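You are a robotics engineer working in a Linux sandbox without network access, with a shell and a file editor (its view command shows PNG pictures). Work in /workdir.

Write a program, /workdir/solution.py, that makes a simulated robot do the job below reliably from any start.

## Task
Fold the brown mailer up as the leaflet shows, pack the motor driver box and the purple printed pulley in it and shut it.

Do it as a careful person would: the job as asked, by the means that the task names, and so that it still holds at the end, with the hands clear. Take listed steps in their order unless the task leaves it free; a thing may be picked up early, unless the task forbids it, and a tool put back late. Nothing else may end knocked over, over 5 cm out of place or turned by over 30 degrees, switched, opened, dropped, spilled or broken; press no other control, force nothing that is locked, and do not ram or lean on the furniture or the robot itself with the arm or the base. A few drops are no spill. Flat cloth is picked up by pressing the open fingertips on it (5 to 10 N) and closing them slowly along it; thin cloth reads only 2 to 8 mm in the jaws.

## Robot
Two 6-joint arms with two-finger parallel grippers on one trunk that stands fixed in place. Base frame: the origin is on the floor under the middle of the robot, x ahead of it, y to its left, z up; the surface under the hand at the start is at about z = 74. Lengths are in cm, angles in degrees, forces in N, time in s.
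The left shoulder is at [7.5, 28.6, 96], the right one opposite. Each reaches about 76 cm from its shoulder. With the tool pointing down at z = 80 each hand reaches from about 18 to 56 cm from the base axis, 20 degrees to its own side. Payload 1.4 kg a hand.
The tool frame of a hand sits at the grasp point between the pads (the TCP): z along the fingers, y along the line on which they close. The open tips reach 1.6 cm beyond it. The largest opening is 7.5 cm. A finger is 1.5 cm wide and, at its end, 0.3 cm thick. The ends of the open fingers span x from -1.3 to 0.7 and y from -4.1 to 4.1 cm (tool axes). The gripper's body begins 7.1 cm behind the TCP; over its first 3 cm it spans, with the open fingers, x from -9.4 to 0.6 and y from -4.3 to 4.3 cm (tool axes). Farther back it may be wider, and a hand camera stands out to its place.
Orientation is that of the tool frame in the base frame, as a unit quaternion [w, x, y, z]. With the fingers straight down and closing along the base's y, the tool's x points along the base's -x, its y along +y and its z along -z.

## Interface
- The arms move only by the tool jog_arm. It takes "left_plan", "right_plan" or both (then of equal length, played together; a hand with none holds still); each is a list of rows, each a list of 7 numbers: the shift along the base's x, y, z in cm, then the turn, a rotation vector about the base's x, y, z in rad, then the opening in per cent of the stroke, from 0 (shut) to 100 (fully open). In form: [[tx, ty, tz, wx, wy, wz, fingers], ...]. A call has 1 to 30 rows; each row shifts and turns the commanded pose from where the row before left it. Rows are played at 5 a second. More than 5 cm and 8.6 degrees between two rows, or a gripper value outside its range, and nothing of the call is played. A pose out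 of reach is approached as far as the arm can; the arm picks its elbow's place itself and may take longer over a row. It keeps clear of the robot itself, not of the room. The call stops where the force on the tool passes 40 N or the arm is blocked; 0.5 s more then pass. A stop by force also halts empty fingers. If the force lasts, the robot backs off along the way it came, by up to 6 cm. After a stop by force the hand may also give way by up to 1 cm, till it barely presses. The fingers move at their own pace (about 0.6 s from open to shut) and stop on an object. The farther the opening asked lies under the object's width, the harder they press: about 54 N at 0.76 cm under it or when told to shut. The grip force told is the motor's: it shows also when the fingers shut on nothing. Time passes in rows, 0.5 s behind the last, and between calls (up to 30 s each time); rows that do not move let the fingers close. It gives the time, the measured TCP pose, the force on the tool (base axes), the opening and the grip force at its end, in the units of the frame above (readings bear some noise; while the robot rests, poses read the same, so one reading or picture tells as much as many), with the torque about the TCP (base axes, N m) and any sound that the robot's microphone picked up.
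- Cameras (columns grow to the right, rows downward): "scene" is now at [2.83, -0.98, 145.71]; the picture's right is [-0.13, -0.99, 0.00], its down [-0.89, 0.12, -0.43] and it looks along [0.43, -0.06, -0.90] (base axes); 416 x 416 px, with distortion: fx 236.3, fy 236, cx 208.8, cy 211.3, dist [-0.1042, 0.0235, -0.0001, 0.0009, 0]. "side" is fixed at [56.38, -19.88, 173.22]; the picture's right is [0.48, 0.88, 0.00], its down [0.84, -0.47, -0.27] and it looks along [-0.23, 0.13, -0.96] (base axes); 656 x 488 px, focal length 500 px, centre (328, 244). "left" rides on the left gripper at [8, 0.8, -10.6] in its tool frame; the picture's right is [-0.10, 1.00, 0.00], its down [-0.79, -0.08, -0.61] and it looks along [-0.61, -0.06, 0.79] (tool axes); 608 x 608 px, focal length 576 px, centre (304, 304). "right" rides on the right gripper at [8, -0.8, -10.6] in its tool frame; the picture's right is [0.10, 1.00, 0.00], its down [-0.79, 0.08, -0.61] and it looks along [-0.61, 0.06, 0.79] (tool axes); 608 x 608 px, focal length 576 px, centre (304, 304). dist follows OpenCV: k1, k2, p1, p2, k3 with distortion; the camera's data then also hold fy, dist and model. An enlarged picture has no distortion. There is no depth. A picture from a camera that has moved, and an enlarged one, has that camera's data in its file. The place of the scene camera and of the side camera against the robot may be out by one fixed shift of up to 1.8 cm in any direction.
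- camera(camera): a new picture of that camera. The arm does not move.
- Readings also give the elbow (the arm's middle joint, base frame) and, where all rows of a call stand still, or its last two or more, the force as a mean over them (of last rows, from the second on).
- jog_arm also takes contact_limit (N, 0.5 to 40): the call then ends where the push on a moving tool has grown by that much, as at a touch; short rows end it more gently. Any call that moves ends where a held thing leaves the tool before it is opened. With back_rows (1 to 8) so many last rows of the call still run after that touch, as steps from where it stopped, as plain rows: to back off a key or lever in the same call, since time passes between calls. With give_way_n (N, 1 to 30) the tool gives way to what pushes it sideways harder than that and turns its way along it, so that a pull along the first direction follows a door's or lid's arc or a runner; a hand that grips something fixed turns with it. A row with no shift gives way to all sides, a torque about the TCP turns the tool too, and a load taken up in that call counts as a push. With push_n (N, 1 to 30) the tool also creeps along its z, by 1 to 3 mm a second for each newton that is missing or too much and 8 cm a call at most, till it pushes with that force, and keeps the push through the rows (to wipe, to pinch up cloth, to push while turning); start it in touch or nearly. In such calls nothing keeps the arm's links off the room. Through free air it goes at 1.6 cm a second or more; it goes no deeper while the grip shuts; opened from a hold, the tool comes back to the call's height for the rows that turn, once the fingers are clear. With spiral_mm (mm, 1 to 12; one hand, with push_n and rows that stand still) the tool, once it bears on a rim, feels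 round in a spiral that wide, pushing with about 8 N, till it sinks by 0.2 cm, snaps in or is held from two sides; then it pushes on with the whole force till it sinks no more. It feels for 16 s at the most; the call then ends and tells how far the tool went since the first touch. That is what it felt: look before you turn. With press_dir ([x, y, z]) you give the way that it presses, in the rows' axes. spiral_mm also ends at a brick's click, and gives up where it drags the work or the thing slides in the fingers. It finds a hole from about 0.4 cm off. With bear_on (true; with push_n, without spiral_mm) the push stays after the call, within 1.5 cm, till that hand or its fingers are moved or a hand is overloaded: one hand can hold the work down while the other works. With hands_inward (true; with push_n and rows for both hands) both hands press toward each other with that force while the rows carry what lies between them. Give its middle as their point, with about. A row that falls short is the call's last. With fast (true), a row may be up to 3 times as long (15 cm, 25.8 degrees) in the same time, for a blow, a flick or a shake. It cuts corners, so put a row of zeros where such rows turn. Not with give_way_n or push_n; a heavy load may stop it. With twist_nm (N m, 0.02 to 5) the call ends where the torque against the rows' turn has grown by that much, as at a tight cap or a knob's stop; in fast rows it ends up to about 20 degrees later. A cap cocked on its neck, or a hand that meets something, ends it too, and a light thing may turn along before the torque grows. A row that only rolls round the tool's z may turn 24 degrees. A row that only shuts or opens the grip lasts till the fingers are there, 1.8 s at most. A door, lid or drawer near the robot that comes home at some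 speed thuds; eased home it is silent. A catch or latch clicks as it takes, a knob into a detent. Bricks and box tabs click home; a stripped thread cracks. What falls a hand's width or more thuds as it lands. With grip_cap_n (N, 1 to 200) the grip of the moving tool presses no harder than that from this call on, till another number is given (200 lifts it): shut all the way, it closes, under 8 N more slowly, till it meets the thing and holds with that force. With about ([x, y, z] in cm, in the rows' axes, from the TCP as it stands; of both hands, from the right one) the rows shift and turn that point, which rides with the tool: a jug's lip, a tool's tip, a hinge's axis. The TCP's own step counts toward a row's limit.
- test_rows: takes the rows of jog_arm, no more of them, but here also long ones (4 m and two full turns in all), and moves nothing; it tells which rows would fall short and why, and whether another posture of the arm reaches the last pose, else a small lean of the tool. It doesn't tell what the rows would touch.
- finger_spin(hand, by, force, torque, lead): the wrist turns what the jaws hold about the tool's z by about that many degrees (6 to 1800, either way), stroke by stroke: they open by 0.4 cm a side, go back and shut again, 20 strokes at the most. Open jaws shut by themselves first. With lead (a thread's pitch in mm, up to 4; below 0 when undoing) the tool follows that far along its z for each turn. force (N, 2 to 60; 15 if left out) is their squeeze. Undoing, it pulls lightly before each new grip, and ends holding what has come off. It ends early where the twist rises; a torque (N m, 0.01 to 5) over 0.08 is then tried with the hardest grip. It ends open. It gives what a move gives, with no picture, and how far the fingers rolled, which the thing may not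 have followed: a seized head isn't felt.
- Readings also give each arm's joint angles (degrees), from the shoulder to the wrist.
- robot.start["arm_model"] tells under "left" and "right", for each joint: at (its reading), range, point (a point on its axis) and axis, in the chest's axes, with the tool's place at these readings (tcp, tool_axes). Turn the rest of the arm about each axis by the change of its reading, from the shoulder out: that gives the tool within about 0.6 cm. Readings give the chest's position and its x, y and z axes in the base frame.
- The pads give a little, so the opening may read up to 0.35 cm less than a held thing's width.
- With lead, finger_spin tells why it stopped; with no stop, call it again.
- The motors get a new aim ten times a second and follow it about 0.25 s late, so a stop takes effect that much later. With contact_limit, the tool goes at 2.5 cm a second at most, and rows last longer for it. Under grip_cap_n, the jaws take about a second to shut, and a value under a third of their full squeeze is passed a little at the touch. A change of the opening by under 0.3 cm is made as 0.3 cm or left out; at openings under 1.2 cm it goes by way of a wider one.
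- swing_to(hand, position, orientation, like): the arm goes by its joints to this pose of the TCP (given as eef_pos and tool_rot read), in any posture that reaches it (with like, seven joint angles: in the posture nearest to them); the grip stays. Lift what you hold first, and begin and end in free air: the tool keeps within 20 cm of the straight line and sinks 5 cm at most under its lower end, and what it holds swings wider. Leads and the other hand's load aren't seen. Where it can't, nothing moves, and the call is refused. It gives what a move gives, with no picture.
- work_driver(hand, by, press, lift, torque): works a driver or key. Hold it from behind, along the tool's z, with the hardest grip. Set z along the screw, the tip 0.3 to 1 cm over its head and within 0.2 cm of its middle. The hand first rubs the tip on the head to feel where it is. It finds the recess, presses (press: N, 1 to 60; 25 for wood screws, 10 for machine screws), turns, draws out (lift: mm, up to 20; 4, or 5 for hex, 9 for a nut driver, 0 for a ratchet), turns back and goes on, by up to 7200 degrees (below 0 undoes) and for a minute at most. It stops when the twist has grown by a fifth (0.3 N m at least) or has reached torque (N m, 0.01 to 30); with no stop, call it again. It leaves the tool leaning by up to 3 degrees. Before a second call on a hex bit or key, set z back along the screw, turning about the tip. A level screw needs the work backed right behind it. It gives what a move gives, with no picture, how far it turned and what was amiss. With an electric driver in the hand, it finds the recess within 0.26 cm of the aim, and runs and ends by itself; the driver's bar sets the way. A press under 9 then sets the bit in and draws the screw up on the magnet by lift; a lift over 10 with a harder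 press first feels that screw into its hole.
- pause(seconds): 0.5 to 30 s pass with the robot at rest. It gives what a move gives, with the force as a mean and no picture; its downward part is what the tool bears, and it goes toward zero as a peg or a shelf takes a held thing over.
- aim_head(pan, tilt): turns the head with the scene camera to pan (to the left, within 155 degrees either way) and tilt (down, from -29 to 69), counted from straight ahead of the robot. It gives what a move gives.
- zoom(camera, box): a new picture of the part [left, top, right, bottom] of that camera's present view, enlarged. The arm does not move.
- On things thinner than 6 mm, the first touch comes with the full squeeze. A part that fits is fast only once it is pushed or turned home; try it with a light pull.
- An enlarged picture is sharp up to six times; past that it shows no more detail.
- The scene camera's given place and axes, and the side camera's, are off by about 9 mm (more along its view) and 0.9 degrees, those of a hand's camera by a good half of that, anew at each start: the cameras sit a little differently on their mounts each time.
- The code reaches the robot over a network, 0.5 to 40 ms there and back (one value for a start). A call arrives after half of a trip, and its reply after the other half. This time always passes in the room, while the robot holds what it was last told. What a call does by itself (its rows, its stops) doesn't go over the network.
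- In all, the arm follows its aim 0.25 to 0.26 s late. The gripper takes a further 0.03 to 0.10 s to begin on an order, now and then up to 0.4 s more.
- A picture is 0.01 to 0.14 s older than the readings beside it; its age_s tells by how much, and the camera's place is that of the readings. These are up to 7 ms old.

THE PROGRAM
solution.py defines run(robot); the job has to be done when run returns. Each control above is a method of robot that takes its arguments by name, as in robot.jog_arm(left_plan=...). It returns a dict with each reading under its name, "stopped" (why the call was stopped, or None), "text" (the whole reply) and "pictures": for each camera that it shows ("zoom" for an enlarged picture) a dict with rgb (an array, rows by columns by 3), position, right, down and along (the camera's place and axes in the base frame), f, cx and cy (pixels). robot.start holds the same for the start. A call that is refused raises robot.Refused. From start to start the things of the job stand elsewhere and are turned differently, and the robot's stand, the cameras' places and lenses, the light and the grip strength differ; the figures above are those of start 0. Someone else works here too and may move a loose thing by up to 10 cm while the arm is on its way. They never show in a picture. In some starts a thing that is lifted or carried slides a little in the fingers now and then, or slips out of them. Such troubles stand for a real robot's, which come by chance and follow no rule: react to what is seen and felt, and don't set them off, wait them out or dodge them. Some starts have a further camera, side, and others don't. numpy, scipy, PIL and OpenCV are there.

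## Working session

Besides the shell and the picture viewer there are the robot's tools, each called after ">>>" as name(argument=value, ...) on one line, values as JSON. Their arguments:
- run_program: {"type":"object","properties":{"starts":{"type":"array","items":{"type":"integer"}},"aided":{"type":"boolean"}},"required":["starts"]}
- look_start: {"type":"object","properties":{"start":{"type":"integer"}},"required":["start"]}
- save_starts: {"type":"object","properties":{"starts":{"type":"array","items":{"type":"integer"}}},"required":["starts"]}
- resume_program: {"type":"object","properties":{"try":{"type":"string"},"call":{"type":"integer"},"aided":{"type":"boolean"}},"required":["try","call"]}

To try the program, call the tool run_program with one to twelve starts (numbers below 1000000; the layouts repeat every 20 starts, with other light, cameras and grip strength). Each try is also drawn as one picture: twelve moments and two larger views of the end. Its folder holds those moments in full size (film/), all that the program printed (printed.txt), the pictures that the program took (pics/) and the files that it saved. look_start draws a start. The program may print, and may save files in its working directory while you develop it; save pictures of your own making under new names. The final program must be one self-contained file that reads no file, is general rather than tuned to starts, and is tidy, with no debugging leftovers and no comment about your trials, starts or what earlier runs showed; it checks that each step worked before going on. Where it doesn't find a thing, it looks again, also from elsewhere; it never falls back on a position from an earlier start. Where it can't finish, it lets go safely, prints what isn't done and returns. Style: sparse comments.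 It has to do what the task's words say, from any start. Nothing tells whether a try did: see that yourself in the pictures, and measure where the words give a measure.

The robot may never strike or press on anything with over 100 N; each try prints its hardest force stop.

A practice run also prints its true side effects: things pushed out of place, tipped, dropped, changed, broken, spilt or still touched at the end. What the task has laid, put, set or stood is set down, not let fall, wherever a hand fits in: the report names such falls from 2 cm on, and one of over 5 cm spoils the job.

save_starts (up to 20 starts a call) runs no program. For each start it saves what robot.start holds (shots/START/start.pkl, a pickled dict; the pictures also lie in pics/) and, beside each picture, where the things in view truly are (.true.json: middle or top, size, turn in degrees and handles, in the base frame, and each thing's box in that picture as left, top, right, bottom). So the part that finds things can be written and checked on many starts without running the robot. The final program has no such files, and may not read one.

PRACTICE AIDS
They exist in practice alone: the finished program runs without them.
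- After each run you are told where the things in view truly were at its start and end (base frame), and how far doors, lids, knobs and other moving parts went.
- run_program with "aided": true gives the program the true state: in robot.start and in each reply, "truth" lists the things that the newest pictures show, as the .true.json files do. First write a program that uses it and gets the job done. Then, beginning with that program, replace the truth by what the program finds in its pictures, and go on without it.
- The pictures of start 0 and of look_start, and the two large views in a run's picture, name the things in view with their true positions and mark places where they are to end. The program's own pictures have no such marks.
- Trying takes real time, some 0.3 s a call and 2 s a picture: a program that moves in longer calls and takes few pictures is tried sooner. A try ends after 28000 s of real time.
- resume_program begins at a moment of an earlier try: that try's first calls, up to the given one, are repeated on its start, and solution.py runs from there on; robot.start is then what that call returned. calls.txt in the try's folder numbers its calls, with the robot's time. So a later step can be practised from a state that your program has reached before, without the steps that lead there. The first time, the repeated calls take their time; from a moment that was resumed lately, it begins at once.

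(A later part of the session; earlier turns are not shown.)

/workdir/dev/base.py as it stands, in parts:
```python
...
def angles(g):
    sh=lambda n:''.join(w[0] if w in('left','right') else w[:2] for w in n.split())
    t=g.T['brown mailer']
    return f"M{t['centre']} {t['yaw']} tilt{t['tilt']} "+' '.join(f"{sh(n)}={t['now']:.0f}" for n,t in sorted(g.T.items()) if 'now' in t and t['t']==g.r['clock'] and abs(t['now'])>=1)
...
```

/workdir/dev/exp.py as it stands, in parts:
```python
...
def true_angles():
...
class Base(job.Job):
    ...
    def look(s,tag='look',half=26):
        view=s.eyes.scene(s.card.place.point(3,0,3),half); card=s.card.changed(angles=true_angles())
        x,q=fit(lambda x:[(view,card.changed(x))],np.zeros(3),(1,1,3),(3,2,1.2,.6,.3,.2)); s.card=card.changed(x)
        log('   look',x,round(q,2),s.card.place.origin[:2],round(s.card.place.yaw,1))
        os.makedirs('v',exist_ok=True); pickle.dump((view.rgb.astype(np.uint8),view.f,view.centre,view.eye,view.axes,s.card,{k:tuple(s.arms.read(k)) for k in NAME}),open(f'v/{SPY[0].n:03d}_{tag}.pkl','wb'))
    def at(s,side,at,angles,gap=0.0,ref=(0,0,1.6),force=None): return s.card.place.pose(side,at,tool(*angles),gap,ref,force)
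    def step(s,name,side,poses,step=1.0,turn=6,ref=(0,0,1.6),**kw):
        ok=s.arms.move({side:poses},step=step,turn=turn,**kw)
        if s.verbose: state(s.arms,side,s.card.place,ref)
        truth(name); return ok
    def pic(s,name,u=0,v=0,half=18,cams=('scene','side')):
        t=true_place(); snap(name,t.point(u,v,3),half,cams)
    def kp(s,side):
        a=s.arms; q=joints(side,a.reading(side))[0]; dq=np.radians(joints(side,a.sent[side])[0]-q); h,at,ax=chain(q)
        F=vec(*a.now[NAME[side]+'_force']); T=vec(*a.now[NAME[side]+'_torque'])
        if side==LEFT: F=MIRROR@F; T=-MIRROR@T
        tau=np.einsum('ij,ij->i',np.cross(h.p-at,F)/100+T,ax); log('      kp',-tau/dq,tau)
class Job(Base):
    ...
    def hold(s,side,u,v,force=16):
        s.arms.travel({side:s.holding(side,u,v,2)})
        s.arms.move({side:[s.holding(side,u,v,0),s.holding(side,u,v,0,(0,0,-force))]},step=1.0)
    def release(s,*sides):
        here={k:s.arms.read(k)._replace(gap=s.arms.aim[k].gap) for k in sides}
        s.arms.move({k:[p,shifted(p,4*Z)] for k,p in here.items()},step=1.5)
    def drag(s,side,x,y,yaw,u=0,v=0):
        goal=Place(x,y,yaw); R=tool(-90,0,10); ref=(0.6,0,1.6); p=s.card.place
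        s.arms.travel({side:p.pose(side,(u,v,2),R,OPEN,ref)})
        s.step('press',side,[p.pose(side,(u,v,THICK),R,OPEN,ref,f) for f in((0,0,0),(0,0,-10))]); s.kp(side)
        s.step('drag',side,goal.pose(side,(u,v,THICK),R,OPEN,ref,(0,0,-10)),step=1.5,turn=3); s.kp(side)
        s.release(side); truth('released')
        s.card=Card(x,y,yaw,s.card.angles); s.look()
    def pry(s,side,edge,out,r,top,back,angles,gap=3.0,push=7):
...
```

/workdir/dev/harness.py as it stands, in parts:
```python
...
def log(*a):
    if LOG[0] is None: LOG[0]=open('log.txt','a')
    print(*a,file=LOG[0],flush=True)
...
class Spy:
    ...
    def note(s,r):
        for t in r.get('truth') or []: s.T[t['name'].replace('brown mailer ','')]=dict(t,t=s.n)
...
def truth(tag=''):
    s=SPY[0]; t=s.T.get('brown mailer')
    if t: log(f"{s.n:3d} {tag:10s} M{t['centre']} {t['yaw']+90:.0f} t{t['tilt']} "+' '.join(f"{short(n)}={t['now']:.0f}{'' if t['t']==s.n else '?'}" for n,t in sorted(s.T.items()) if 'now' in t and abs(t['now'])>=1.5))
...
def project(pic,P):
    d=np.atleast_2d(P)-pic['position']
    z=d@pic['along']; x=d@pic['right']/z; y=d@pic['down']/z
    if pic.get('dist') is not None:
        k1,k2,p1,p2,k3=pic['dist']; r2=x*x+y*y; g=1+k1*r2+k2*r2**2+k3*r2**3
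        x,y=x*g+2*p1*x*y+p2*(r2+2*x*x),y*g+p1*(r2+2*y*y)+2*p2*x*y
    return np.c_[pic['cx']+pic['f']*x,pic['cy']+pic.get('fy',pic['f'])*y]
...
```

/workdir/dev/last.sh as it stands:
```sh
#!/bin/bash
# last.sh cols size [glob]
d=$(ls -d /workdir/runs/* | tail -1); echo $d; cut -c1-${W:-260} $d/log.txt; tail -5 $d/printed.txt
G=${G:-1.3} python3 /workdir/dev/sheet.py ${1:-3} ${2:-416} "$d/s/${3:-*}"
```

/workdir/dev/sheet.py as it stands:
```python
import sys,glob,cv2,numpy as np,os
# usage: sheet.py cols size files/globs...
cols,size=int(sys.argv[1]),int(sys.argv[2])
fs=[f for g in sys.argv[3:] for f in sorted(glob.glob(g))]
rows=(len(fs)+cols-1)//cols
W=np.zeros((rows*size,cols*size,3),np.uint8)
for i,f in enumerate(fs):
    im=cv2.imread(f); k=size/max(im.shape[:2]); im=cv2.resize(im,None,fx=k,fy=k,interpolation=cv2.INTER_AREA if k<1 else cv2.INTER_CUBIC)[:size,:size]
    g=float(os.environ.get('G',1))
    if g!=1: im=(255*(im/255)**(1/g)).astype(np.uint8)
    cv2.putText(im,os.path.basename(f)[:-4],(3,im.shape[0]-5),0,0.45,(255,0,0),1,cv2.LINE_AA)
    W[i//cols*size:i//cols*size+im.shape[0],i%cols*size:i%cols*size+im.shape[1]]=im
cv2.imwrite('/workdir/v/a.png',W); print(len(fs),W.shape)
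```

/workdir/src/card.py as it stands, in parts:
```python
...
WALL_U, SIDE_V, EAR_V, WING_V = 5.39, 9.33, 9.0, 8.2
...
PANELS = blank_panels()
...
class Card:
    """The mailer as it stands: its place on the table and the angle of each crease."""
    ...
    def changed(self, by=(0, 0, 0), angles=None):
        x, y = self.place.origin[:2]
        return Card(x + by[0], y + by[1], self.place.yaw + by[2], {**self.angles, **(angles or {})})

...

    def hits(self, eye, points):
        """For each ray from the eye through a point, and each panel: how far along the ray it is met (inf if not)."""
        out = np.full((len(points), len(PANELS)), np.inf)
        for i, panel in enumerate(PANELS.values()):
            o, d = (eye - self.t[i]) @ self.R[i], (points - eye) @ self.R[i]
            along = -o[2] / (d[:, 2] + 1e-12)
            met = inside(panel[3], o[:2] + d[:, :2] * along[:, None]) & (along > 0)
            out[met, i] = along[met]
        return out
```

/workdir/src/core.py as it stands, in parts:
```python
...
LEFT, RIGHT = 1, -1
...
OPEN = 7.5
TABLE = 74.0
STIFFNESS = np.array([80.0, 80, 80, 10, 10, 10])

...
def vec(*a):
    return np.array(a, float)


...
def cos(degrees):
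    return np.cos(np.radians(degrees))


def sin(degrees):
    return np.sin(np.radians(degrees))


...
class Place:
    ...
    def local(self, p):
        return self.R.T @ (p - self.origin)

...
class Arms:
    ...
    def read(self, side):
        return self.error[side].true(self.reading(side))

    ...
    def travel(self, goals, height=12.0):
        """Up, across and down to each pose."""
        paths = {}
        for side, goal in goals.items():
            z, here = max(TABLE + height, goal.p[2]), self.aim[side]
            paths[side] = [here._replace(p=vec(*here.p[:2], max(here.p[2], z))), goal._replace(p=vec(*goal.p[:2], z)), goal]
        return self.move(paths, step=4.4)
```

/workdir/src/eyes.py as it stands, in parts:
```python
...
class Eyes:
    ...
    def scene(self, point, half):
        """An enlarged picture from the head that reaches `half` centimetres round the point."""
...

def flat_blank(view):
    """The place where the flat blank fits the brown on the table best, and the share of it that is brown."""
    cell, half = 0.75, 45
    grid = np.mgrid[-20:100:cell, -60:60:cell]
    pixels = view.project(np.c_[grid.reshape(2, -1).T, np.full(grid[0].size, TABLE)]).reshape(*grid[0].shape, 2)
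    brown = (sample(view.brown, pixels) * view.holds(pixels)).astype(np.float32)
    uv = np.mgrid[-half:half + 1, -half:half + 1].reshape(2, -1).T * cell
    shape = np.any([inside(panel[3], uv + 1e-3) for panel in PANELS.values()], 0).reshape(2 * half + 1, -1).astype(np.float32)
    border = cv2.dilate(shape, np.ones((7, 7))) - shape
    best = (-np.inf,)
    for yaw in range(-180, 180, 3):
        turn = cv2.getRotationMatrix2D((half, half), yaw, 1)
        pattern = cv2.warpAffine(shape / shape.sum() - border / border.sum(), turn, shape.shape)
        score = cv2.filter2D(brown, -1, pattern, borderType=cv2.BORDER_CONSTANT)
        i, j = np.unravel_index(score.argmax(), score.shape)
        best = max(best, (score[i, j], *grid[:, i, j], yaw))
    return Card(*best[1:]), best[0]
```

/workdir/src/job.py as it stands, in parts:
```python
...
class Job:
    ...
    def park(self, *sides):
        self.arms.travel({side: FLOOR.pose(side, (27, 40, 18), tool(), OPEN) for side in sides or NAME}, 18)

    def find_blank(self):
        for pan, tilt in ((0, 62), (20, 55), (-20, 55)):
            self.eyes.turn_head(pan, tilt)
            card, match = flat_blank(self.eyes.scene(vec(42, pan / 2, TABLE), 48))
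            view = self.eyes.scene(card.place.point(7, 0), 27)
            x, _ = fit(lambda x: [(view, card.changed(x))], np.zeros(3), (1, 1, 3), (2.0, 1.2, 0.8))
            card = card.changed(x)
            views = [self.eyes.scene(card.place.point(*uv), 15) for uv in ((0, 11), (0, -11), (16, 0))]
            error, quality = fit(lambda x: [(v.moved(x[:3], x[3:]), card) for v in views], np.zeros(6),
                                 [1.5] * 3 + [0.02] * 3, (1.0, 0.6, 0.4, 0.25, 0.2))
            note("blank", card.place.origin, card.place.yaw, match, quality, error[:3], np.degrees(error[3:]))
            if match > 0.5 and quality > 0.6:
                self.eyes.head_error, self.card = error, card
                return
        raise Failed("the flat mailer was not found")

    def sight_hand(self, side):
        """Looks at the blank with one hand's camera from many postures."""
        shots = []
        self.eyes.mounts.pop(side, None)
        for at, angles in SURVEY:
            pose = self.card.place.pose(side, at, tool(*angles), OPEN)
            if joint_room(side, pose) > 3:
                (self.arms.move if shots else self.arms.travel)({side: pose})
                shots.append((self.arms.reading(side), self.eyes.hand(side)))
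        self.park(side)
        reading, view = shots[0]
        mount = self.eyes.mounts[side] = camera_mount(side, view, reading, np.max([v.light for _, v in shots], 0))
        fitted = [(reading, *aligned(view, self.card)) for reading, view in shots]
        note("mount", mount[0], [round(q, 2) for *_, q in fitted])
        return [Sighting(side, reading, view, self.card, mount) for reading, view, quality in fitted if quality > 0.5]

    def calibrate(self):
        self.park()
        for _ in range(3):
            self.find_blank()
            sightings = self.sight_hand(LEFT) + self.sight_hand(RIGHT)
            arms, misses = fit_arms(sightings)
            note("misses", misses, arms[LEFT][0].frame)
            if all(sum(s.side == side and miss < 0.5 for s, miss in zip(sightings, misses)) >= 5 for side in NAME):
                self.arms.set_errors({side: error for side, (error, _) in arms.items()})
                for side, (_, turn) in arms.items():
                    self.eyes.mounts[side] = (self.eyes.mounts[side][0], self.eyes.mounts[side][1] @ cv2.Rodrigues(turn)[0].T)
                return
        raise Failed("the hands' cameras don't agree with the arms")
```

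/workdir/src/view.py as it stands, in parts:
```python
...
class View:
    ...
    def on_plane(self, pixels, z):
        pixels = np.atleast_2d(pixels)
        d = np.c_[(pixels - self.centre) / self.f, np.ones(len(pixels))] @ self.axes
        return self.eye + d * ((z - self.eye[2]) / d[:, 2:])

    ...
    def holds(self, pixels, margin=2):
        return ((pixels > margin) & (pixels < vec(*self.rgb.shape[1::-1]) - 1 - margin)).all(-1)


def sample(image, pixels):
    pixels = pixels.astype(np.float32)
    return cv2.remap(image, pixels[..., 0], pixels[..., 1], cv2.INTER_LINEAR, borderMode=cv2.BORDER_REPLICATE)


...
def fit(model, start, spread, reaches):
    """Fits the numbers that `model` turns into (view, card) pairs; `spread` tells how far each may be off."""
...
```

View /workdir/v/a.png

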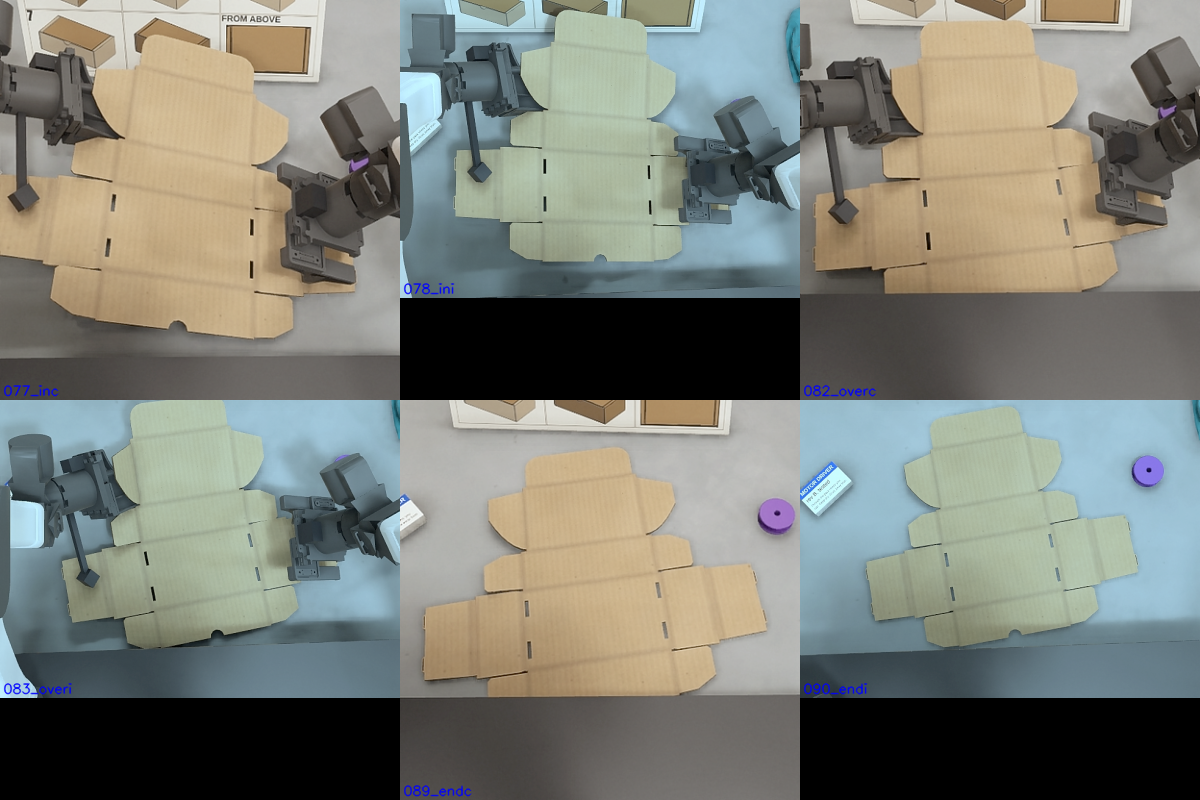

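```bash
cd /workdir; python3 - <<'E'
s=open('src/eyes.py').read()
a=s.index('def flat_blank')
s=s[:a]+'''def locate(view, card, reach, yaws):
    """Shifts and turns the card to where its outline holds the brown best; also gives how well (up to 1)."""
    cell, half = 0.6, 62
    n = half + int(reach / cell)
    grid = np.mgrid[-n:n + 1, -n:n + 1].reshape(2, -1).T * cell + card.place.origin[:2]
    pixels = view.project(np.c_[grid, np.full(len(grid), TABLE)]).reshape(2 * n + 1, -1, 2)
    brown = (sample(view.brown, pixels) * view.holds(pixels)).astype(np.float32)
    best = (-np.inf,)
    for yaw in yaws:
        shape = np.zeros((2 * half + 1,) * 2, np.uint8)
        for outline in card.changed((0, 0, yaw)).outlines():
            cells = (view.on_plane(view.project(outline), TABLE) - card.place.origin)[:, 1::-1] / cell + half
            cv2.fillPoly(shape, [np.round(cells * 16).astype(np.int32)], 1, shift=4)
        border = cv2.dilate(shape, np.ones((7, 7))) - shape
        score = cv2.matchTemplate(brown, (shape / shape.sum() - 0.5 * border / border.sum()).astype(np.float32), cv2.TM_CCORR)
        i, j = np.unravel_index(score.argmax(), score.shape)
        best = max(best, (score[i, j], (i + half - n) * cell, (j + half - n) * cell, yaw))
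    return card.changed(best[1:]), best[0]
'''
open('src/eyes.py','w').write(s)
s=open('src/card.py').read()
s=s.replace('''    def hits(self''','''    def outlines(self):
        return [np.array(panel[3]) @ R[:, :2].T + t for panel, R, t in zip(PANELS.values(), self.R, self.t)]

    def hits(self''')
open('src/card.py','w').write(s)
s=open('src/job.py').read()
s=s.replace("card, match = flat_blank(self.eyes.scene(vec(42, pan / 2, TABLE), 48))","card, match = locate(self.eyes.scene(vec(42, pan / 2, TABLE), 48), Card(38, 0, 0), 35, range(-180, 180, 3))")
s=s.replace('''note("mount", mount[0], [round(q, 2) for *_, q in fitted])''','''note("mount", mount[0], vec(*[q for *_, q in fitted]))''')
s=s.replace('''note("misses", misses, arms[LEFT][0].frame)''','''note("misses", misses, arms[LEFT][0].frame, "sag", arms[LEFT][0].sag, arms[RIGHT][0].sag)''')
open('src/job.py','w').write(s)
s=open('dev/exp.py').read()
s=s.replace('''        x,q=fit(lambda x:[(view,card.changed(x))],np.zeros(3),(1,1,3),(3,2,1.2,.6,.3,.2)); s.card=card.changed(x)
        log('   look',x,round(q,2),''','''        card,m=locate(view,card,12,range(-21,22,3))
        x,q=fit(lambda x:[(view,card.changed(x))],np.zeros(3),(1,1,3),(1.2,.6,.3,.2)); card=card.changed(x); x=np.r_[(card.place.origin-s.card.place.origin)[:2],card.place.yaw-s.card.place.yaw]; s.card=card
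        log('   look',x,round(m,2),round(q,2),''')
s=s.replace("log('      kp',-tau/dq,tau)","print(*dq,*tau,file=open('kp.txt','a'))").replace("        truth(name); return ok","        s.kp(side); truth(name); return ok").replace("; s.kp(side)","")
a=s.index('    def pry')
s=s[:a]+'''    def pry(s,side,edge,out,r,top,back,angles,gap=3.0,push=6):
        ref=(0.6*np.sign(angles[2]),np.sign(angles[1])*gap/2,1.6); out=vec(*out,0); edge=vec(*edge,0); a=s.arms
        def P(d,z,f=0,fz=0): return s.at(side,edge+d*out+z*Z,angles,gap,ref,-f*out-fz*Z)
        def tip():
            p=a.read(side); return s.card.place.local(p.p+p.R@(vec(*ref)*vec(1,side,1)))*vec(1,side,1)
        a.travel({side:P(1.5,2)})
        s.step('down',side,[P(1.3,0,0,3)],ref=ref)
        s.step('push',side,[P(0,0,push,3)],step=.6,ref=ref)
        z0=tip()[2]; z=0.3; h=0
        for goal,sign in((top,1),(back,-1)):
            for _ in range(10):
                if sign*(goal-h)<0.1: break
                z+=sign*min(1.2,abs(goal-h)+.2)
                hh=np.clip(h+sign*.8,0,top)
                s.step('up' if sign>0 else 'dn',side,[P(np.sqrt(r*r-hh*hh)-r,z,push)],step=.4,ref=ref); h=tip()[2]-z0
        s.step('free',side,[P(1.0,z)],step=.6,ref=ref)
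    def wing(s):
        s.look(); side=LEFT
        s.hold(-side,16,2); s.look()
        s.pry(side,(17.7,13.1),(0,1),4.9,2.9,1.7,(8,15,15))
        s.release(-side); s.look()
    def A(s,side,t,r,v,o=(0,58,10)): return s.at(side,(WALL_U+r*cos(t)+.5*sin(t),v,r*sin(t)+.25*cos(t)),o)
    def back(s):
        side=LEFT; s.hold(-side,-1.5,2); s.look()
        o=(0,58,10); A=lambda *a:s.A(side,*a)
        s.arms.travel({side:s.at(side,(17.5,15.5,2),o)})
        s.step('down',side,[s.at(side,(17.5,15,.2),o,force=(0,0,-1))])
        s.step('under',side,[s.at(side,(17.5,11,.2),o,force=(0,-1,0))])
        s.step('lift',side,[A(12,12,10),A(20,11,7)])
        s.step('in',side,[A(30,10,5),A(45,9,5)]); s.pic('in',8,0,24,['scene'])
        s.step('t75',side,[A(60,7,5),A(75,5,5)])
        s.step('t95',side,[A(85,5,5),A(95,5,5)]); s.pic('up',8,0,24,['scene'])
        s.step('ease',side,[A(t,5,5) for t in(80,65,50,35)],step=.7)
        s.release(-side); s.hold(-side,0,16,10); s.look()
        s.step('t100',side,[A(t,5,5) for t in(45,60,75,90,105)])
        s.step('t140',side,[A(120,5,5),A(135,5,5),A(148,5,5)]); s.pic('over',4,0,24)
        s.step('ease',side,[A(t,5,5) for t in(135,120,105,90,75,60)],step=.7)
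        s.step('out',side,[A(55,6,17)],step=2)
        s.release(-side); s.park(); s.look(); s.pic('end',4,0,24)
    def forward(s): s.drag(RIGHT,40,8,0,-1,0)
STAGES=['calibrate','wing','back','forward']
'''
s=s.replace("(0,0,-10)","(0,0,-7)")
open('dev/exp.py','w').write(s)
E
sed -i 's/STIFFNESS = np.array(\[80.0, 80, 80, 10, 10, 10\])/STIFFNESS = np.array([80.0, 80, 80, 20, 10, 10])/' src/core.py
```

```text
(no output)
```

>>> resume_program(try="runs/022_start8", call=53, aided=true)

```text
start 8: the program ran to its end; ended at 126 s after 50 calls; force stops 0; side effects: none; picture: runs/024_start8/film.png
truly, at the start (base frame, cm): brown mailer middle [32.0, 5.8, 74.1], turned -90.0 degrees; motor driver box middle [43.2, 34.7, 74.9], turned -47.0 degrees; brown mailer inside top [32.4, 5.8, 74.3], turned -90.0 degrees; purple printed pulley middle [44.1, -18.9, 74.8], turned 173.0 degrees; brown mailer right front ear middle [23.7, -5.5, 74.1], turned to -0.0 degrees (shut 90.0, open 0.0); brown mailer right outer wall middle [31.9, -6.5, 74.1], turned to -0.0 degrees (shut 90.0, open 0.0); brown mailer right wall top middle [31.9, -9.8, 74.1], turned to 0.0 degrees (shut 90.0, open 0.0); brown mailer right inner wall middle [31.9, -13.0, 74.1], turned to 0.0 degrees (shut 90.0, open 0.0); brown mailer front wall middle [23.7, 5.9, 74.1], turned to 0.0 degrees (shut 90.0, open 0.0); brown mailer right back ear middle [40.1, -5.6, 74.1], turned to 0.0 degrees (shut 90.0, open 0.0); brown mailer back wall middle [40.4, 5.7, 74.1], turned to -0.0 degrees (shut 90.0, open 0.0); brown mailer right lid wing middle [48.5, -4.7, 74.1], turned to 0.0 degrees (shut 90.0, open 0.0); brown mailer left front ear middle [23.9, 17.2, 74.1], turned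 to -0.0 degrees (shut 90.0, open 0.0); brown mailer left outer wall middle [32.1, 18.1, 74.1], turned to -0.0 degrees (shut 90.0, open 0.0); brown mailer lid middle [48.6, 5.7, 74.1], turned to -0.0 degrees (shut 90.0, open 0.0); brown mailer left back ear middle [40.3, 17.1, 74.1], turned to 0.0 degrees (shut 90.0, open 0.0)
truly, at the end (base frame, cm): brown mailer middle [33.5, 3.6, 74.2], turned -86.0 degrees; motor driver box middle [43.2, 34.7, 74.9], turned -47.0 degrees; brown mailer inside top [33.9, 3.6, 74.3], turned -86.0 degrees; purple printed pulley middle [44.1, -18.9, 74.8], turned 173.0 degrees; brown mailer back wall middle [41.8, 4.1, 74.8], turned to 12.5 degrees (shut 90.0, open 0.0); brown mailer front wall middle [25.2, 3.0, 74.2], turned to 0.0 degrees (shut 90.0, open 0.0); brown mailer left outer wall middle [32.7, 15.9, 74.2], turned to 0.0 degrees (shut 90.0, open 0.0); brown mailer left back ear middle [40.9, 15.4, 74.8], turned to -0.0 degrees (shut 90.0, open 0.0); brown mailer right outer wall middle [34.3, -8.7, 74.2], turned to 0.0 degrees (shut 90.0, open 0.0); brown mailer left front ear middle [24.6, 14.4, 74.2], turned to 1.0 degrees (shut 90.0, open 0.0); brown mailer right back ear middle [42.4, -7.2, 74.7], turned to -0.5 degrees (shut 90.0, open 0.0); brown mailer left wall top middle [32.5, 19.1, 74.2], turned to 0.3 degrees (shut 90.0, open 0.0); brown mailer lid middle [49.7, 4.6, 76.5], turned to -0.4 degrees (shut 90.0, open 0.0); brown mailer right front ear middle [26.0, -8.3, 74.2], turned to 0.8 degrees (shut 90.0, open 0.0); brown mailer right wall top middle [34.5, -12.0, 74.2], turned to 0.2 degrees (shut 90.0, open 0.0); brown mailer left lid wing middle [48.9, 14.7, 77.5], turned to 27.7 degrees (shut 90.0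, open 0.0)
truly, parts that move: brown mailer right front ear turns from 90 (shut) to 0 (open) degrees: -0 at the start, -0 to 13.3 on the way, 0.8 at the end; brown mailer right outer wall turns from 90 (shut) to 0 (open) degrees: -0 at the start, -0 to 14.4 on the way, 0 at the end; brown mailer right wall top turns from 90 (shut) to 0 (open) degrees: 0 at the start, 0 to 0.2 on the way, 0.2 at the end; brown mailer right inner wall turns from 90 (shut) to 0 (open) degrees: 0 at the start, 0 to 0.1 on the way, 0.1 at the end; brown mailer front wall turns from 90 (shut) to 0 (open) degrees: 0 at the start, 0 to 0 on the way, 0 at the end; brown mailer right back ear turns from 90 (shut) to 0 (open) degrees: 0 at the start, -0.5 to 13 on the way, -0.5 at the end; brown mailer back wall turns from 90 (shut) to 0 (open) degrees: -0 at the start, -0 to 53.5 on the way, 12.5 at the end; brown mailer right lid wing turns from 90 (shut) to 0 (open) degrees: 0 at the start, 0 to 1.4 on the way, 1.4 at the end
```

```bash
cd /workdir; dev/last.sh 3 330; python3 -c "
import numpy as np,glob
d=np.loadtxt(sorted(glob.glob('runs/*/kp.txt'))[-1])
for j in range(6):
    p=np.polyfit(d[:,j],-d[:,6+j],1); print(j,p.round(2),np.std(np.polyval(p,d[:,j])+d[:,6+j]).round(2),np.std(d[:,6+j]).round(2))"
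```

```text
/workdir/runs/024_start8
nearest checkpoint 0.09999999999999432
resumed after calibrate 53
   look [-0.04 -0.01 -0.02] 0.96 0.99 [34.29  7.7 ] 0.1
   look [-0.   -0.01 -0.  ] 0.86 0.94 [34.29  7.69] 0.1
      l tip[17.17 14.63 -0.15] e[ 0.31 -0.1   0.89] r[-0. -1. -0.] F[-2.  1.  4.] w2.99 room61
 59 down       M[32.0, 5.8, 74.2] 0 t0 
      l tip[17.11 12.54 -0.08] e[0.63 2.53 0.28] r[ 4. -1.  2.] F[-2.  7.  3.] w3.03 room62
 60 push       M[32.0, 5.8, 74.2] 0 t0 
      l tip[17.14 12.51  0.85] e[-0.09  2.89 -1.4 ] r[5. 1. 2.] F[ 0.  5. -2.] w3.03 room59
 61 up         M[32.0, 5.8, 74.2] 0 t0 Lliwi=11
      l tip[16.87  9.6   2.75] e[-0.38  0.35 -0.65] r[ 2.  1. -0.] F[-0. -1. -2.] w2.99 room58
 62 up         M[32.0, 5.8, 74.2] 0 t0 Lliwi=4
      l tip[17.4   9.24  2.43] e[0.09 0.14 0.24] r[ 1. -0.  0.] F[ 3. -1. -0.] w2.99 room60
 63 dn         M[32.0, 5.8, 74.2] 0 t0 Lliwi=4
      l tip[17.38  9.22  1.44] e[0.08 0.   0.26] r[ 1. -0.  0.] F[ 1. -1.  1.] w2.99 room62
 64 dn         M[32.0, 5.8, 74.2] 0 t0 Lliwi=4
      l tip[17.7  13.77  0.56] e[-0.01 -0.32  0.08] r[-0. -0. -0.] F[ 2. -1. -0.] w2.99 room62
 65 free       M[32.0, 5.8, 74.2] 0 t0 Lliwi=4
   look [0.01 0.01 0.04] 0.87 0.91 [34.3  7.7] 0.1
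 68 =wing      M[32.0, 5.8, 74.2] 0 t0 Lliwi=4
CK wing call 68 clock 75 real 34
   look [-0.    0.01 -0.01] 0.7 0.86 [34.3   7.71] 0.1
      l tip[17.35 15.25  0.04] e[0.02 0.12 0.35] r[-0. -0. -0.] F[-2. -0. -0.] w0.0 room30
 73 down       M[32.0, 5.8, 74.1] 0 t0 Lliwi=4
      l tip[17.69 12.16  0.01] e[ 0.28  1.5  -0.31] r[1. 0. 1.] F[ 5.  7. -2.] w0.0 room30
 74 under      M[32.1, 5.8, 74.1] -1 t0 Lliwi=9
      l tip[16.59  8.78  2.64] e[ 0.64  1.72 -1.29] r[ 3. -1.  2.] F[ 3.  5. -3.] w0.0 room34
 75 lift       M[32.1, 5.7, 74.1] -1 t0 ba=8 Lliwi=49 li=3
      l tip[14.91  7.82  5.34] e[ 2.64  2.72 -1.12] r[ 5. -5.  4.] F[ 6.  6. -3.] w0.0 room37
 76 in         M[32.3, 5.6, 74.1] -2 t0 ba=27 Lliwi=54 li=7
      l tip[11.97  7.23  5.17] e[4.56 2.13 0.31] r[  4. -10.   4.] F[9. 8. 1.] w0.0 room37
 78 t75        M[32.2, 5.6, 74.1] -2 t0 ba=43 Lliwi=52 li=6
      l tip[10.75  7.32  5.76] e[5.03 2.22 0.82] r[  4. -11.   5.] F[9. 6. 1.] w0.0 room37
 79 t95        M[32.2, 5.6, 74.1] -2 t0 ba=54 Lliwi=51 li=4
      l tip[12.49  7.01  3.07] e[2.56 1.93 0.05] r[ 4. -5.  4.] F[ 4.  6. -0.] w0.0 room36
 81 ease       M[32.2, 5.6, 74.1] -2 t0 ba=32 Lliwi=49 li=2
   look [-1.52 -2.73 -2.95] 0.86 0.7 [32.78  4.98] -2.8
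      l tip[8.53 7.85 4.12] e[ 3.72  2.73 -0.57] r[ 5. -7.  6.] F[ 5. 12.  1.] w0.0 room39
 86 t100       M[28.3, 1.7, 75.8] 6 t10 ba=9 Lliwi=40 Rbaea=9 Rfrea=10 Rou=10
      l tip[5.66 8.05 1.67] e[ 3.99  2.91 -0.67] r[ 6. -7.  7.] F[ 3. 12.  1.] w0.0 room41
 87 t140       M[26.6, 0.6, 74.7] 13 t3 ba=7 Lliwi=54 Rbaea=3 Rfrea=3 Rou=3
      l tip[8.58 6.27 3.68] e[ 0.22  1.22 -0.71] r[3. 1. 2.] F[-6.  3.  2.] w0.0 room36
 90 ease       M[28.0, 0.8, 76.5] 8 t14 ba=4 Lliwi=39 Rbaea=13 Rfrea=13 Rou=14
      l tip[ 9.23 16.97  5.03] e[-0.01 -0.04 -0.02] r[0. 0. 0.] F[-3. -1.  0.] w0.0 room30
 91 out        M[28.0, 1.1, 74.1] 7 t0 ba=3 Lliwi=28
   look [-2.43 -1.9  10.55] 0.89 0.86 [30.35  3.08] 7.7
 97 =back      M[28.0, 1.1, 74.2] 7 t0 ba=10? Lliwi=28
CK back call 97 clock 116 real 75
      r tip[-1.02  0.42  0.28] e[0.99 0.84 1.53] r[ 2. -2. -0.] F[2. 0. 7.] w7.51 room55
 99 press      M[28.0, 1.1, 74.1] 7 t0 ba=10 Lliwi=28?
      r tip[6.43 2.86 0.33] e[-1.52 -0.31  2.5 ] r[-2.  2. -1.] F[-9. -6. 11.] w7.45 room28
100 drag       M[33.5, 3.6, 74.1] 4 t0 ba=12 Lliwi=28
101 released   M[33.5, 3.6, 74.2] 4 t0 ba=12 Lliwi=28
   look [-4.22 -2.45  4.3 ] 0.49 0.56 [35.78  5.55] 4.3
103 =forward   M[33.5, 3.6, 74.2] 4 t0 ba=12 Lliwi=28
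CK forward call 103 clock 126 real 13
6 (660, 990, 3)
0 [78.78  0.09] 0.59 1.91
1 [54.52  0.14] 0.53 1.04
2 [94.65 -0.3 ] 0.74 1.41
3 [1.57e+01 1.00e-02] 0.56 0.95
4 [11.87 -0.02] 0.29 0.59
5 [11.66 -0.02] 0.06 0.2
```

```bash
cd /workdir; sed -i 's/STIFFNESS = np.array(.*/STIFFNESS = np.array([80.0, 75, 80, 15, 11, 11])/' src/core.py; python3 - <<'E'
s=open('dev/exp.py').read()
a=s.index('    def pry')
s=s[:a]+'''    def tip(s,side,ref):
        p=s.arms.read(side); return s.card.place.local(p.p+p.R@(vec(*ref)*vec(1,side,1)))*vec(1,side,1)
    def pry(s,side,edge,out,height,angles,gap=6.0,push=5):
        ref=(0.6*np.sign(angles[2]),np.sign(angles[1])*gap/2,1.6); out=vec(*out,0); edge=vec(*edge,0); a=s.arms
        def P(d,z,f=0,fz=0): return s.at(side,edge+d*out+z*Z,angles,gap,ref,-f*out-fz*Z)
        a.travel({side:P(1.5,2)})
        s.step('push',side,[P(1.3,0,0,3),P(0,0,push,3)],step=.6,ref=ref)
        s.step('up',side,[P(0,height+.8,push)],step=.3,ref=ref)
        s.step('free',side,[P(0,height*.3,push),P(1.3,height*.3)],step=.5,ref=ref)
    def wing(s):
        s.look(); side=LEFT
        s.hold(-side,16,2); s.look()
        s.pry(side,(17.7,13.1),(0,1),1.0,(8,15,15))
        s.release(-side); s.look()
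    def A(s,side,t,r,v,o=(0,58,10),gap=0): return s.at(side,(WALL_U+r*cos(t)+.5*sin(t),v,r*sin(t)+.25*cos(t)),o,gap,(0,gap/2,1.6))
    def back(s):
        side=LEFT; s.hold(-side,-1.5,2); s.look(); ref=(0.6,3.75,1.6)
        P=lambda v,z,o,f=None:s.at(side,(17.2,v,z),o,OPEN,ref,f)
        s.arms.travel({side:P(14.7,2,(8,35,12))})
        s.step('push',side,[P(14.4,0.1,(8,35,12),(0,0,-3)),P(12.9,.1,(8,35,12),(0,-2,-2))],ref=ref,step=.6)
        s.step('tilt',side,[P(12.5,0.3,(4,50,10),(0,-1,0)),P(11.5,.5,(0,62,10))],ref=ref)
        A=lambda *a:s.A(side,*a,(0,62,10),OPEN)
        s.step('lift',side,[A(4,12,9),A(6,12,6.5)],ref=ref)
        s.step('t30',side,[A(15,12,6),A(30,11,6)],ref=ref)
        s.step('t60',side,[A(45,10,6),A(62,9,6)],ref=ref); s.pic('in',8,0,24,['scene'])
        s.step('ease',side,[A(t,10,6) for t in(45,30,15,5)],ref=ref)
        s.step('out',side,[A(5,10,15)],ref=ref,step=2)
    def back2(s):
        side=LEFT; A=lambda *a:s.A(side,*a); s.look()
        s.step('in',side,[A(3,10,16),A(3,10,16),A(3,10,16),A(3,10,5.5)],step=2)
        s.step('t45',side,[A(20,9,5.5),A(45,7,5.5)])
        s.step('t90',side,[A(60,6,5),A(75,5,5),A(92,5,5)]); s.pic('up',8,0,24,['scene'])
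        s.release(-side); truth('rel'); s.hold(-side,0,16,10); s.look()
        s.step('t110',side,[A(t,5,5) for t in(95,110)])
        s.step('t140',side,[A(120,5,5),A(135,5,5),A(148,5,5)]); s.pic('over',4,0,24,['scene'])
        for t in (120,90,75,60,45): s.step(f'ease{t}',side,[A(t+8,5,5),A(t,5,5)],step=.6)
        s.step('out',side,[A(35,6,17)],step=2)
        s.release(-side); s.park(); s.look(); s.pic('end',4,0,24)
STAGES=['calibrate','wing','back','back2']
'''
open('dev/exp.py','w').write(s)
E
```

```text
(no output)
```

>>> resume_program(try="runs/022_start8", call=53, aided=true)

```text
start 8: the program ran to its end; ended at 126 s after 48 calls; force stops 0; side effects: none; picture: runs/025_start8/film.png
truly, at the start (base frame, cm): brown mailer middle [32.0, 5.8, 74.1], turned -90.0 degrees; motor driver box middle [43.2, 34.7, 74.9], turned -47.0 degrees; brown mailer inside top [32.4, 5.8, 74.3], turned -90.0 degrees; purple printed pulley middle [44.1, -18.9, 74.8], turned 173.0 degrees; brown mailer right front ear middle [23.7, -5.5, 74.1], turned to -0.0 degrees (shut 90.0, open 0.0); brown mailer right outer wall middle [31.9, -6.5, 74.1], turned to -0.0 degrees (shut 90.0, open 0.0); brown mailer right wall top middle [31.9, -9.8, 74.1], turned to 0.0 degrees (shut 90.0, open 0.0); brown mailer right inner wall middle [31.9, -13.0, 74.1], turned to 0.0 degrees (shut 90.0, open 0.0); brown mailer front wall middle [23.7, 5.9, 74.1], turned to 0.0 degrees (shut 90.0, open 0.0); brown mailer right back ear middle [40.1, -5.6, 74.1], turned to 0.0 degrees (shut 90.0, open 0.0); brown mailer back wall middle [40.4, 5.7, 74.1], turned to -0.0 degrees (shut 90.0, open 0.0); brown mailer right lid wing middle [48.5, -4.7, 74.1],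 turned to 0.0 degrees (shut 90.0, open 0.0); brown mailer left front ear middle [23.9, 17.2, 74.1], turned to -0.0 degrees (shut 90.0, open 0.0); brown mailer left outer wall middle [32.1, 18.1, 74.1], turned to -0.0 degrees (shut 90.0, open 0.0); brown mailer lid middle [48.6, 5.7, 74.1], turned to -0.0 degrees (shut 90.0, open 0.0); brown mailer left back ear middle [40.3, 17.1, 74.1], turned to 0.0 degrees (shut 90.0, open 0.0)
truly, at the end (base frame, cm): brown mailer middle [32.2, 5.7, 74.2], turned -92.0 degrees; motor driver box middle [43.2, 34.7, 74.9], turned -47.0 degrees; brown mailer inside top [32.6, 5.7, 74.3], turned -92.0 degrees; purple printed pulley middle [44.1, -18.9, 74.8], turned 173.0 degrees; brown mailer left inner wall middle [32.7, 24.5, 74.2], turned to -0.0 degrees (shut 90.0, open 0.0); brown mailer left wall top middle [32.6, 21.3, 74.2], turned to -0.0 degrees (shut 90.0, open 0.0); brown mailer left front ear middle [24.3, 17.3, 74.2], turned to 0.0 degrees (shut 90.0, open 0.0); brown mailer left outer wall middle [32.5, 18.0, 74.2], turned to 0.0 degrees (shut 90.0, open 0.0); brown mailer left back ear middle [40.7, 16.9, 74.2], turned to 0.0 degrees (shut 90.0, open 0.0); brown mailer right inner wall middle [31.6, -13.1, 74.2], turned to 0.2 degrees (shut 90.0, open 0.0); teal t-shirt middle [56.9, -37.0, 77.5], its own corners (two of the hem, then the upper outer ends) [[48.8, -36.6, 74.2], [56.4, -34.7, 74.1], [58.5, -46.9, 74.1], [50.8, -29.7, 74.3]], the middle of its top edge [66.1, -42.3, 74.2], 17% lying open; brown mailer front wall middle [23.8, 6.0, 74.2], turned to 0.0 degrees (shut 90.0, open 0.0); brown mailer right wall top middle [31.7, -9.8, 74.2], turned to -0.1 degrees (shut 90.0, open 0.0); brown mailer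 left lid wing middle [49.0, 15.6, 74.2], turned to 0.1 degrees (shut 90.0, open 0.0); napkin middle [54.6, 58.8, 76.2], its own corners [[44.9, 60.8, 75.0], [49.1, 50.5, 74.1], [51.6, 51.9, 74.1], [65.3, 68.3, 74.1]], 23% lying open; brown mailer right outer wall middle [31.8, -6.6, 74.2], turned to -0.0 degrees (shut 90.0, open 0.0)
truly, parts that move: brown mailer right front ear turns from 90 (shut) to 0 (open) degrees: -0 at the start, -0 to -0 on the way, 0 at the end; brown mailer right outer wall turns from 90 (shut) to 0 (open) degrees: -0 at the start, -0 to -0 on the way, -0 at the end; brown mailer right wall top turns from 90 (shut) to 0 (open) degrees: 0 at the start, -0.1 to 0 on the way, -0.1 at the end; brown mailer right inner wall turns from 90 (shut) to 0 (open) degrees: 0 at the start, 0 to 0.2 on the way, 0.2 at the end; brown mailer front wall turns from 90 (shut) to 0 (open) degrees: 0 at the start, 0 to 0 on the way, 0 at the end; brown mailer right back ear turns from 90 (shut) to 0 (open) degrees: 0 at the start, 0 to 0 on the way, 0 at the end; brown mailer back wall turns from 90 (shut) to 0 (open) degrees: -0 at the start, -0 to -0 on the way, 0 at the end; brown mailer right lid wing turns from 90 (shut) to 0 (open) degrees: 0 at the start, 0 to 0 on the way, 0 at the end
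```

```bash
cd /workdir; dev/last.sh 3 330
```

```text
/workdir/runs/025_start8
nearest checkpoint 0.09999999999999432
resumed after calibrate 53
   look [-0.04 -0.01 -0.02] 0.96 0.99 [34.29  7.7 ] 0.1
   look [-0.   -0.   -0.01] 0.86 0.94 [34.29  7.69] 0.1
      l tip[16.95 12.62 -0.11] e[0.34 1.91 0.46] r[ 3. -1.  1.] F[-1.  4.  5.] w6.02 room60
 59 push       M[32.0, 5.8, 74.2] 0 t0 
      l tip[17.   12.49  1.08] e[-0.42  2.14 -1.34] r[4. 1. 1.] F[-4.  5. -2.] w6.02 room58
 60 up         M[32.0, 5.8, 74.2] 0 t0 Lliwi=14
      l tip[17.51 14.13  0.09] e[-0.17 -0.26 -0.2 ] r[-0.  0.  0.] F[-0.  0. -0.] w5.98 room61
 61 free       M[32.0, 5.8, 74.2] 0 t0 
   look [0.01 0.01 0.04] 0.87 0.91 [34.3  7.7] 0.1
 64 =wing      M[32.0, 5.8, 74.2] 0 t0 
CK wing call 64 clock 73 real 32
   look [-0.01  0.01 -0.  ] 0.7 0.86 [34.3   7.71] 0.1
      l tip[16.58 12.71  0.04] e[0.11 0.42 0.51] r[ 1. -1.  0.] F[ 5.  2. -1.] w7.48 room57
 69 push       M[32.0, 5.8, 74.1] 0 t0 
      l tip[17.47 12.62  0.22] e[ 0.28  0.97 -0.29] r[ 2. -0.  2.] F[-4.  2.  1.] w7.48 room28
 70 tilt       M[32.0, 5.8, 74.1] 0 t0 
      l tip[16.76  6.52  0.84] e[-0.01  0.03 -0.62] r[1. 0. 0.] F[ 2. -0. -1.] w7.48 room29
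 71 lift       M[32.1, 5.7, 74.1] -2 t0 
      l tip[14.61  5.94  5.29] e[ 0.03 -0.   -0.38] r[ 1. -0.  0.] F[ 3. -0. -1.] w7.48 room29
 72 t30        M[32.1, 5.7, 74.1] -2 t0 
      l tip[9.5  5.96 7.63] e[ 0.04  0.03 -0.38] r[0. 0. 0.] F[ 4.  1. -1.] w7.48 room29
 73 t60        M[32.1, 5.7, 74.1] -2 t0 
      l tip[14.61  5.7   1.18] e[-0.19 -0.23  0.1 ] r[0. 0. 0.] F[-3.  1.  3.] w7.48 room29
 75 ease       M[32.1, 5.7, 74.1] -2 t0 
      l tip[14.7  14.63  1.21] e[-0.11 -0.28  0.14] r[ 0. -0. -0.] F[-6. -2.  2.] w7.48 room26
 76 out        M[32.2, 5.7, 74.1] -2 t0 
 77 =back      M[32.2, 5.7, 74.1] -2 t0 
CK back call 77 clock 95 real 34
   look [ 0.16 -0.08 -1.16] 0.69 0.85 [34.46  7.63] -1.0
      l tip[15.11  5.36  0.53] e[-0.28 -0.13 -0.26] r[-0.  0. -0.] F[ 2.  0. -0.] w0.0 room31
 79 in         M[32.2, 5.7, 74.1] -2 t0 
      l tip[10.66  5.34  4.87] e[-0.03 -0.15 -0.27] r[-1.  0. -0.] F[ 2.  1. -1.] w0.0 room31
 80 t45        M[32.2, 5.7, 74.1] -2 t0 
      l tip[5.7  4.88 4.92] e[-0.01 -0.11 -0.08] r[-0.  0. -0.] F[ 3.  1. -2.] w0.0 room31
 81 t90        M[32.2, 5.7, 74.1] -2 t0 
 83 rel        M[32.2, 5.7, 74.1] -2 t0 
   look [-0.01 -0.01 -0.06] 0.87 0.85 [34.45  7.62] -1.1
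      l tip[4.08 4.86 4.51] e[-0.06 -0.13 -0.11] r[-1.  0. -0.] F[ 1.  1. -1.] w0.0 room31
 87 t110       M[32.2, 5.7, 74.2] -2 t0 
      l tip[1.42 4.76 2.73] e[ 0.01 -0.23  0.28] r[-1. -0. -0.] F[ 3.  2. -2.] w0.0 room31
 88 t140       M[32.2, 5.7, 74.2] -2 t0 
      l tip[3.02 4.82 3.97] e[-0.29 -0.17 -0.24] r[-0.  1. -0.] F[-3. -1.  1.] w0.0 room31
 90 ease120    M[32.2, 5.7, 74.2] -2 t0 
      l tip[5.7  4.72 5.17] e[-0.18 -0.27  0.16] r[-0.  0. -0.] F[-5. -0.  2.] w0.0 room32
 91 ease90     M[32.2, 5.7, 74.2] -2 t0 
      l tip[6.91 4.63 5.09] e[-0.25 -0.36  0.18] r[-0.  0. -0.] F[-1. -0.  1.] w0.0 room32
 92 ease75     M[32.2, 5.7, 74.2] -2 t0 
      l tip[8.16 4.6  4.58] e[-0.15 -0.39  0.11] r[-0.  0. -0.] F[-1. -0.  1.] w0.0 room32
 93 ease60     M[32.2, 5.7, 74.2] -2 t0 
      l tip[9.09 4.73 3.94] e[-0.18 -0.26  0.22] r[-0.  0. -0.] F[-5. -1.  2.] w0.0 room32
 94 ease45     M[32.2, 5.7, 74.2] -2 t0 
      l tip[10.52 16.87  3.74] e[-0.06 -0.13  0.1 ] r[ 0. -0. -0.] F[-5. -1.  2.] w0.0 room30
 95 out        M[32.2, 5.7, 74.2] -2 t0 
   look [-0.    0.02  0.07] 0.96 0.99 [34.45  7.65] -1.0
101 =back2     M[32.2, 5.7, 74.2] -2 t0 
CK back2 call 101 clock 126 real 42
5 (660, 990, 3)
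```

```bash
cd /workdir; python3 - <<'E'
s=open('dev/exp.py').read()
s=s.replace("[P(0,height*.3,push),P(1.3,height*.3)]","[P(1.3,height)]")
s=s.replace('''        s.arms.travel({side:P(14.7,2,(8,35,12))})
        s.step('push',side,[P(14.4,0.1,(8,35,12),(0,0,-3)),P(12.9,.1,(8,35,12),(0,-2,-2))],ref=ref,step=.6)
        s.step('tilt',side,[P(12.5,0.3,(4,50,10),(0,-1,0)),P(11.5,.5,(0,62,10))],ref=ref)
''','''        s.arms.travel({side:P(14.7,2,(8,22,12))})
        s.step('push',side,[P(14.4,0,(8,22,12),(0,0,-3)),P(13,0,(8,22,12),(0,-4,-3))],ref=ref,step=.6)
        s.step('tilt',side,[P(13,.9,(8,35,12),(0,-4,0)),P(12.5,1.0,(4,50,10),(0,-3,0)),P(11.5,1.0,(0,62,10))],ref=ref)
''')
s=s.replace("s.step('lift',side,[A(4,12,9),A(6,12,6.5)],ref=ref)","s.step('lift',side,[A(4,12,9),A(4,12,6.5)],ref=ref); assert true_angles()['wing',side]>10")
open('dev/exp.py','w').write(s)
E
```

```text
(no output)
```

>>> resume_program(try="runs/022_start8", call=53, aided=true)

```text
start 8: the program ran to its end; ended at 86 s after 18 calls; force stops 0; side effects: post box is still touched; picture: runs/026_start8/film.png
truly, at the start (base frame, cm): brown mailer middle [32.0, 5.8, 74.1], turned -90.0 degrees; motor driver box middle [43.2, 34.7, 74.9], turned -47.0 degrees; brown mailer inside top [32.4, 5.8, 74.3], turned -90.0 degrees; purple printed pulley middle [44.1, -18.9, 74.8], turned 173.0 degrees; brown mailer right front ear middle [23.7, -5.5, 74.1], turned to -0.0 degrees (shut 90.0, open 0.0); brown mailer right outer wall middle [31.9, -6.5, 74.1], turned to -0.0 degrees (shut 90.0, open 0.0); brown mailer right wall top middle [31.9, -9.8, 74.1], turned to 0.0 degrees (shut 90.0, open 0.0); brown mailer right inner wall middle [31.9, -13.0, 74.1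], turned to 0.0 degrees (shut 90.0, open 0.0); brown mailer front wall middle [23.7, 5.9, 74.1], turned to 0.0 degrees (shut 90.0, open 0.0); brown mailer right back ear middle [40.1, -5.6, 74.1], turned to 0.0 degrees (shut 90.0, open 0.0); brown mailer back wall middle [40.4, 5.7, 74.1], turned to -0.0 degrees (shut 90.0, open 0.0); brown mailer right lid wing middle [48.5, -4.7, 74.1], turned to 0.0 degrees (shut 90.0, open 0.0); brown mailer left front ear middle [23.9, 17.2, 74.1], turned to -0.0 degrees (shut 90.0, open 0.0); brown mailer left outer wall middle [32.1, 18.1, 74.1], turned to -0.0 degrees (shut 90.0, open 0.0); brown mailer lid middle [48.6, 5.7, 74.1], turned to -0.0 degrees (shut 90.0, open 0.0); brown mailer left back ear middle [40.3, 17.1, 74.1], turned to 0.0 degrees (shut 90.0, open 0.0)
truly, at the end (base frame, cm): brown mailer middle [32.0, 5.8, 74.1], turned -91.0 degrees; motor driver box middle [43.2, 34.7, 74.9], turned -47.0 degrees; brown mailer inside top [32.4, 5.8, 74.3], turned -91.0 degrees; purple printed pulley middle [44.1, -18.9, 74.8], turned 173.0 degrees; brown mailer left lid wing middle [48.7, 16.0, 74.2], turned to 0.6 degrees (shut 90.0, open 0.0); brown mailer front wall middle [23.7, 5.9, 74.2], turned to 0.0 degrees (shut 90.0, open 0.0); brown mailer lid middle [48.6, 5.6, 74.2], turned to 0.0 degrees (shut 90.0, open 0.0); brown mailer right outer wall middle [31.9, -6.5, 74.2], turned to 0.0 degrees (shut 90.0, open 0.0); brown mailer back wall middle [40.4, 5.7, 74.1], turned to -0.0 degrees (shut 90.0, open 0.0); brown mailer left back ear middle [40.3, 17.1, 74.2], turned to 0.0 degrees (shut 90.0, open 0.0); brown mailer tuck flap middle [56.4, 5.6, 74.2], turned to 0.1 degrees (shut 90.0, open 0.0); brown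 mailer right front ear middle [23.7, -5.5, 74.2], turned to 0.0 degrees (shut 90.0, open 0.0); brown mailer right back ear middle [40.1, -5.6, 74.2], turned to 0.0 degrees (shut 90.0, open 0.0); brown mailer right wall top middle [31.9, -9.8, 74.2], turned to -0.0 degrees (shut 90.0, open 0.0); brown mailer left outer wall middle [32.1, 18.1, 74.2], turned to 0.0 degrees (shut 90.0, open 0.0); brown mailer left front ear middle [23.9, 17.2, 74.2], turned to 0.0 degrees (shut 90.0, open 0.0)
truly, parts that move: brown mailer right front ear turns from 90 (shut) to 0 (open) degrees: -0 at the start, -0 to -0 on the way, 0 at the end; brown mailer right outer wall turns from 90 (shut) to 0 (open) degrees: -0 at the start, -0 to -0 on the way, 0 at the end; brown mailer right wall top turns from 90 (shut) to 0 (open) degrees: 0 at the start, 0 to 0 on the way, -0 at the end; brown mailer right inner wall turns from 90 (shut) to 0 (open) degrees: 0 at the start, 0 to 0 on the way, 0 at the end; brown mailer front wall turns from 90 (shut) to 0 (open) degrees: 0 at the start, 0 to 0 on the way, 0 at the end; brown mailer right back ear turns from 90 (shut) to 0 (open) degrees: 0 at the start, 0 to 0 on the way, 0 at the end; brown mailer back wall turns from 90 (shut) to 0 (open) degrees: -0 at the start, -0 to -0 on the way, -0 at the end; brown mailer right lid wing turns from 90 (shut) to 0 (open) degrees: 0 at the start, 0 to 0 on the way, 0 at the end
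```

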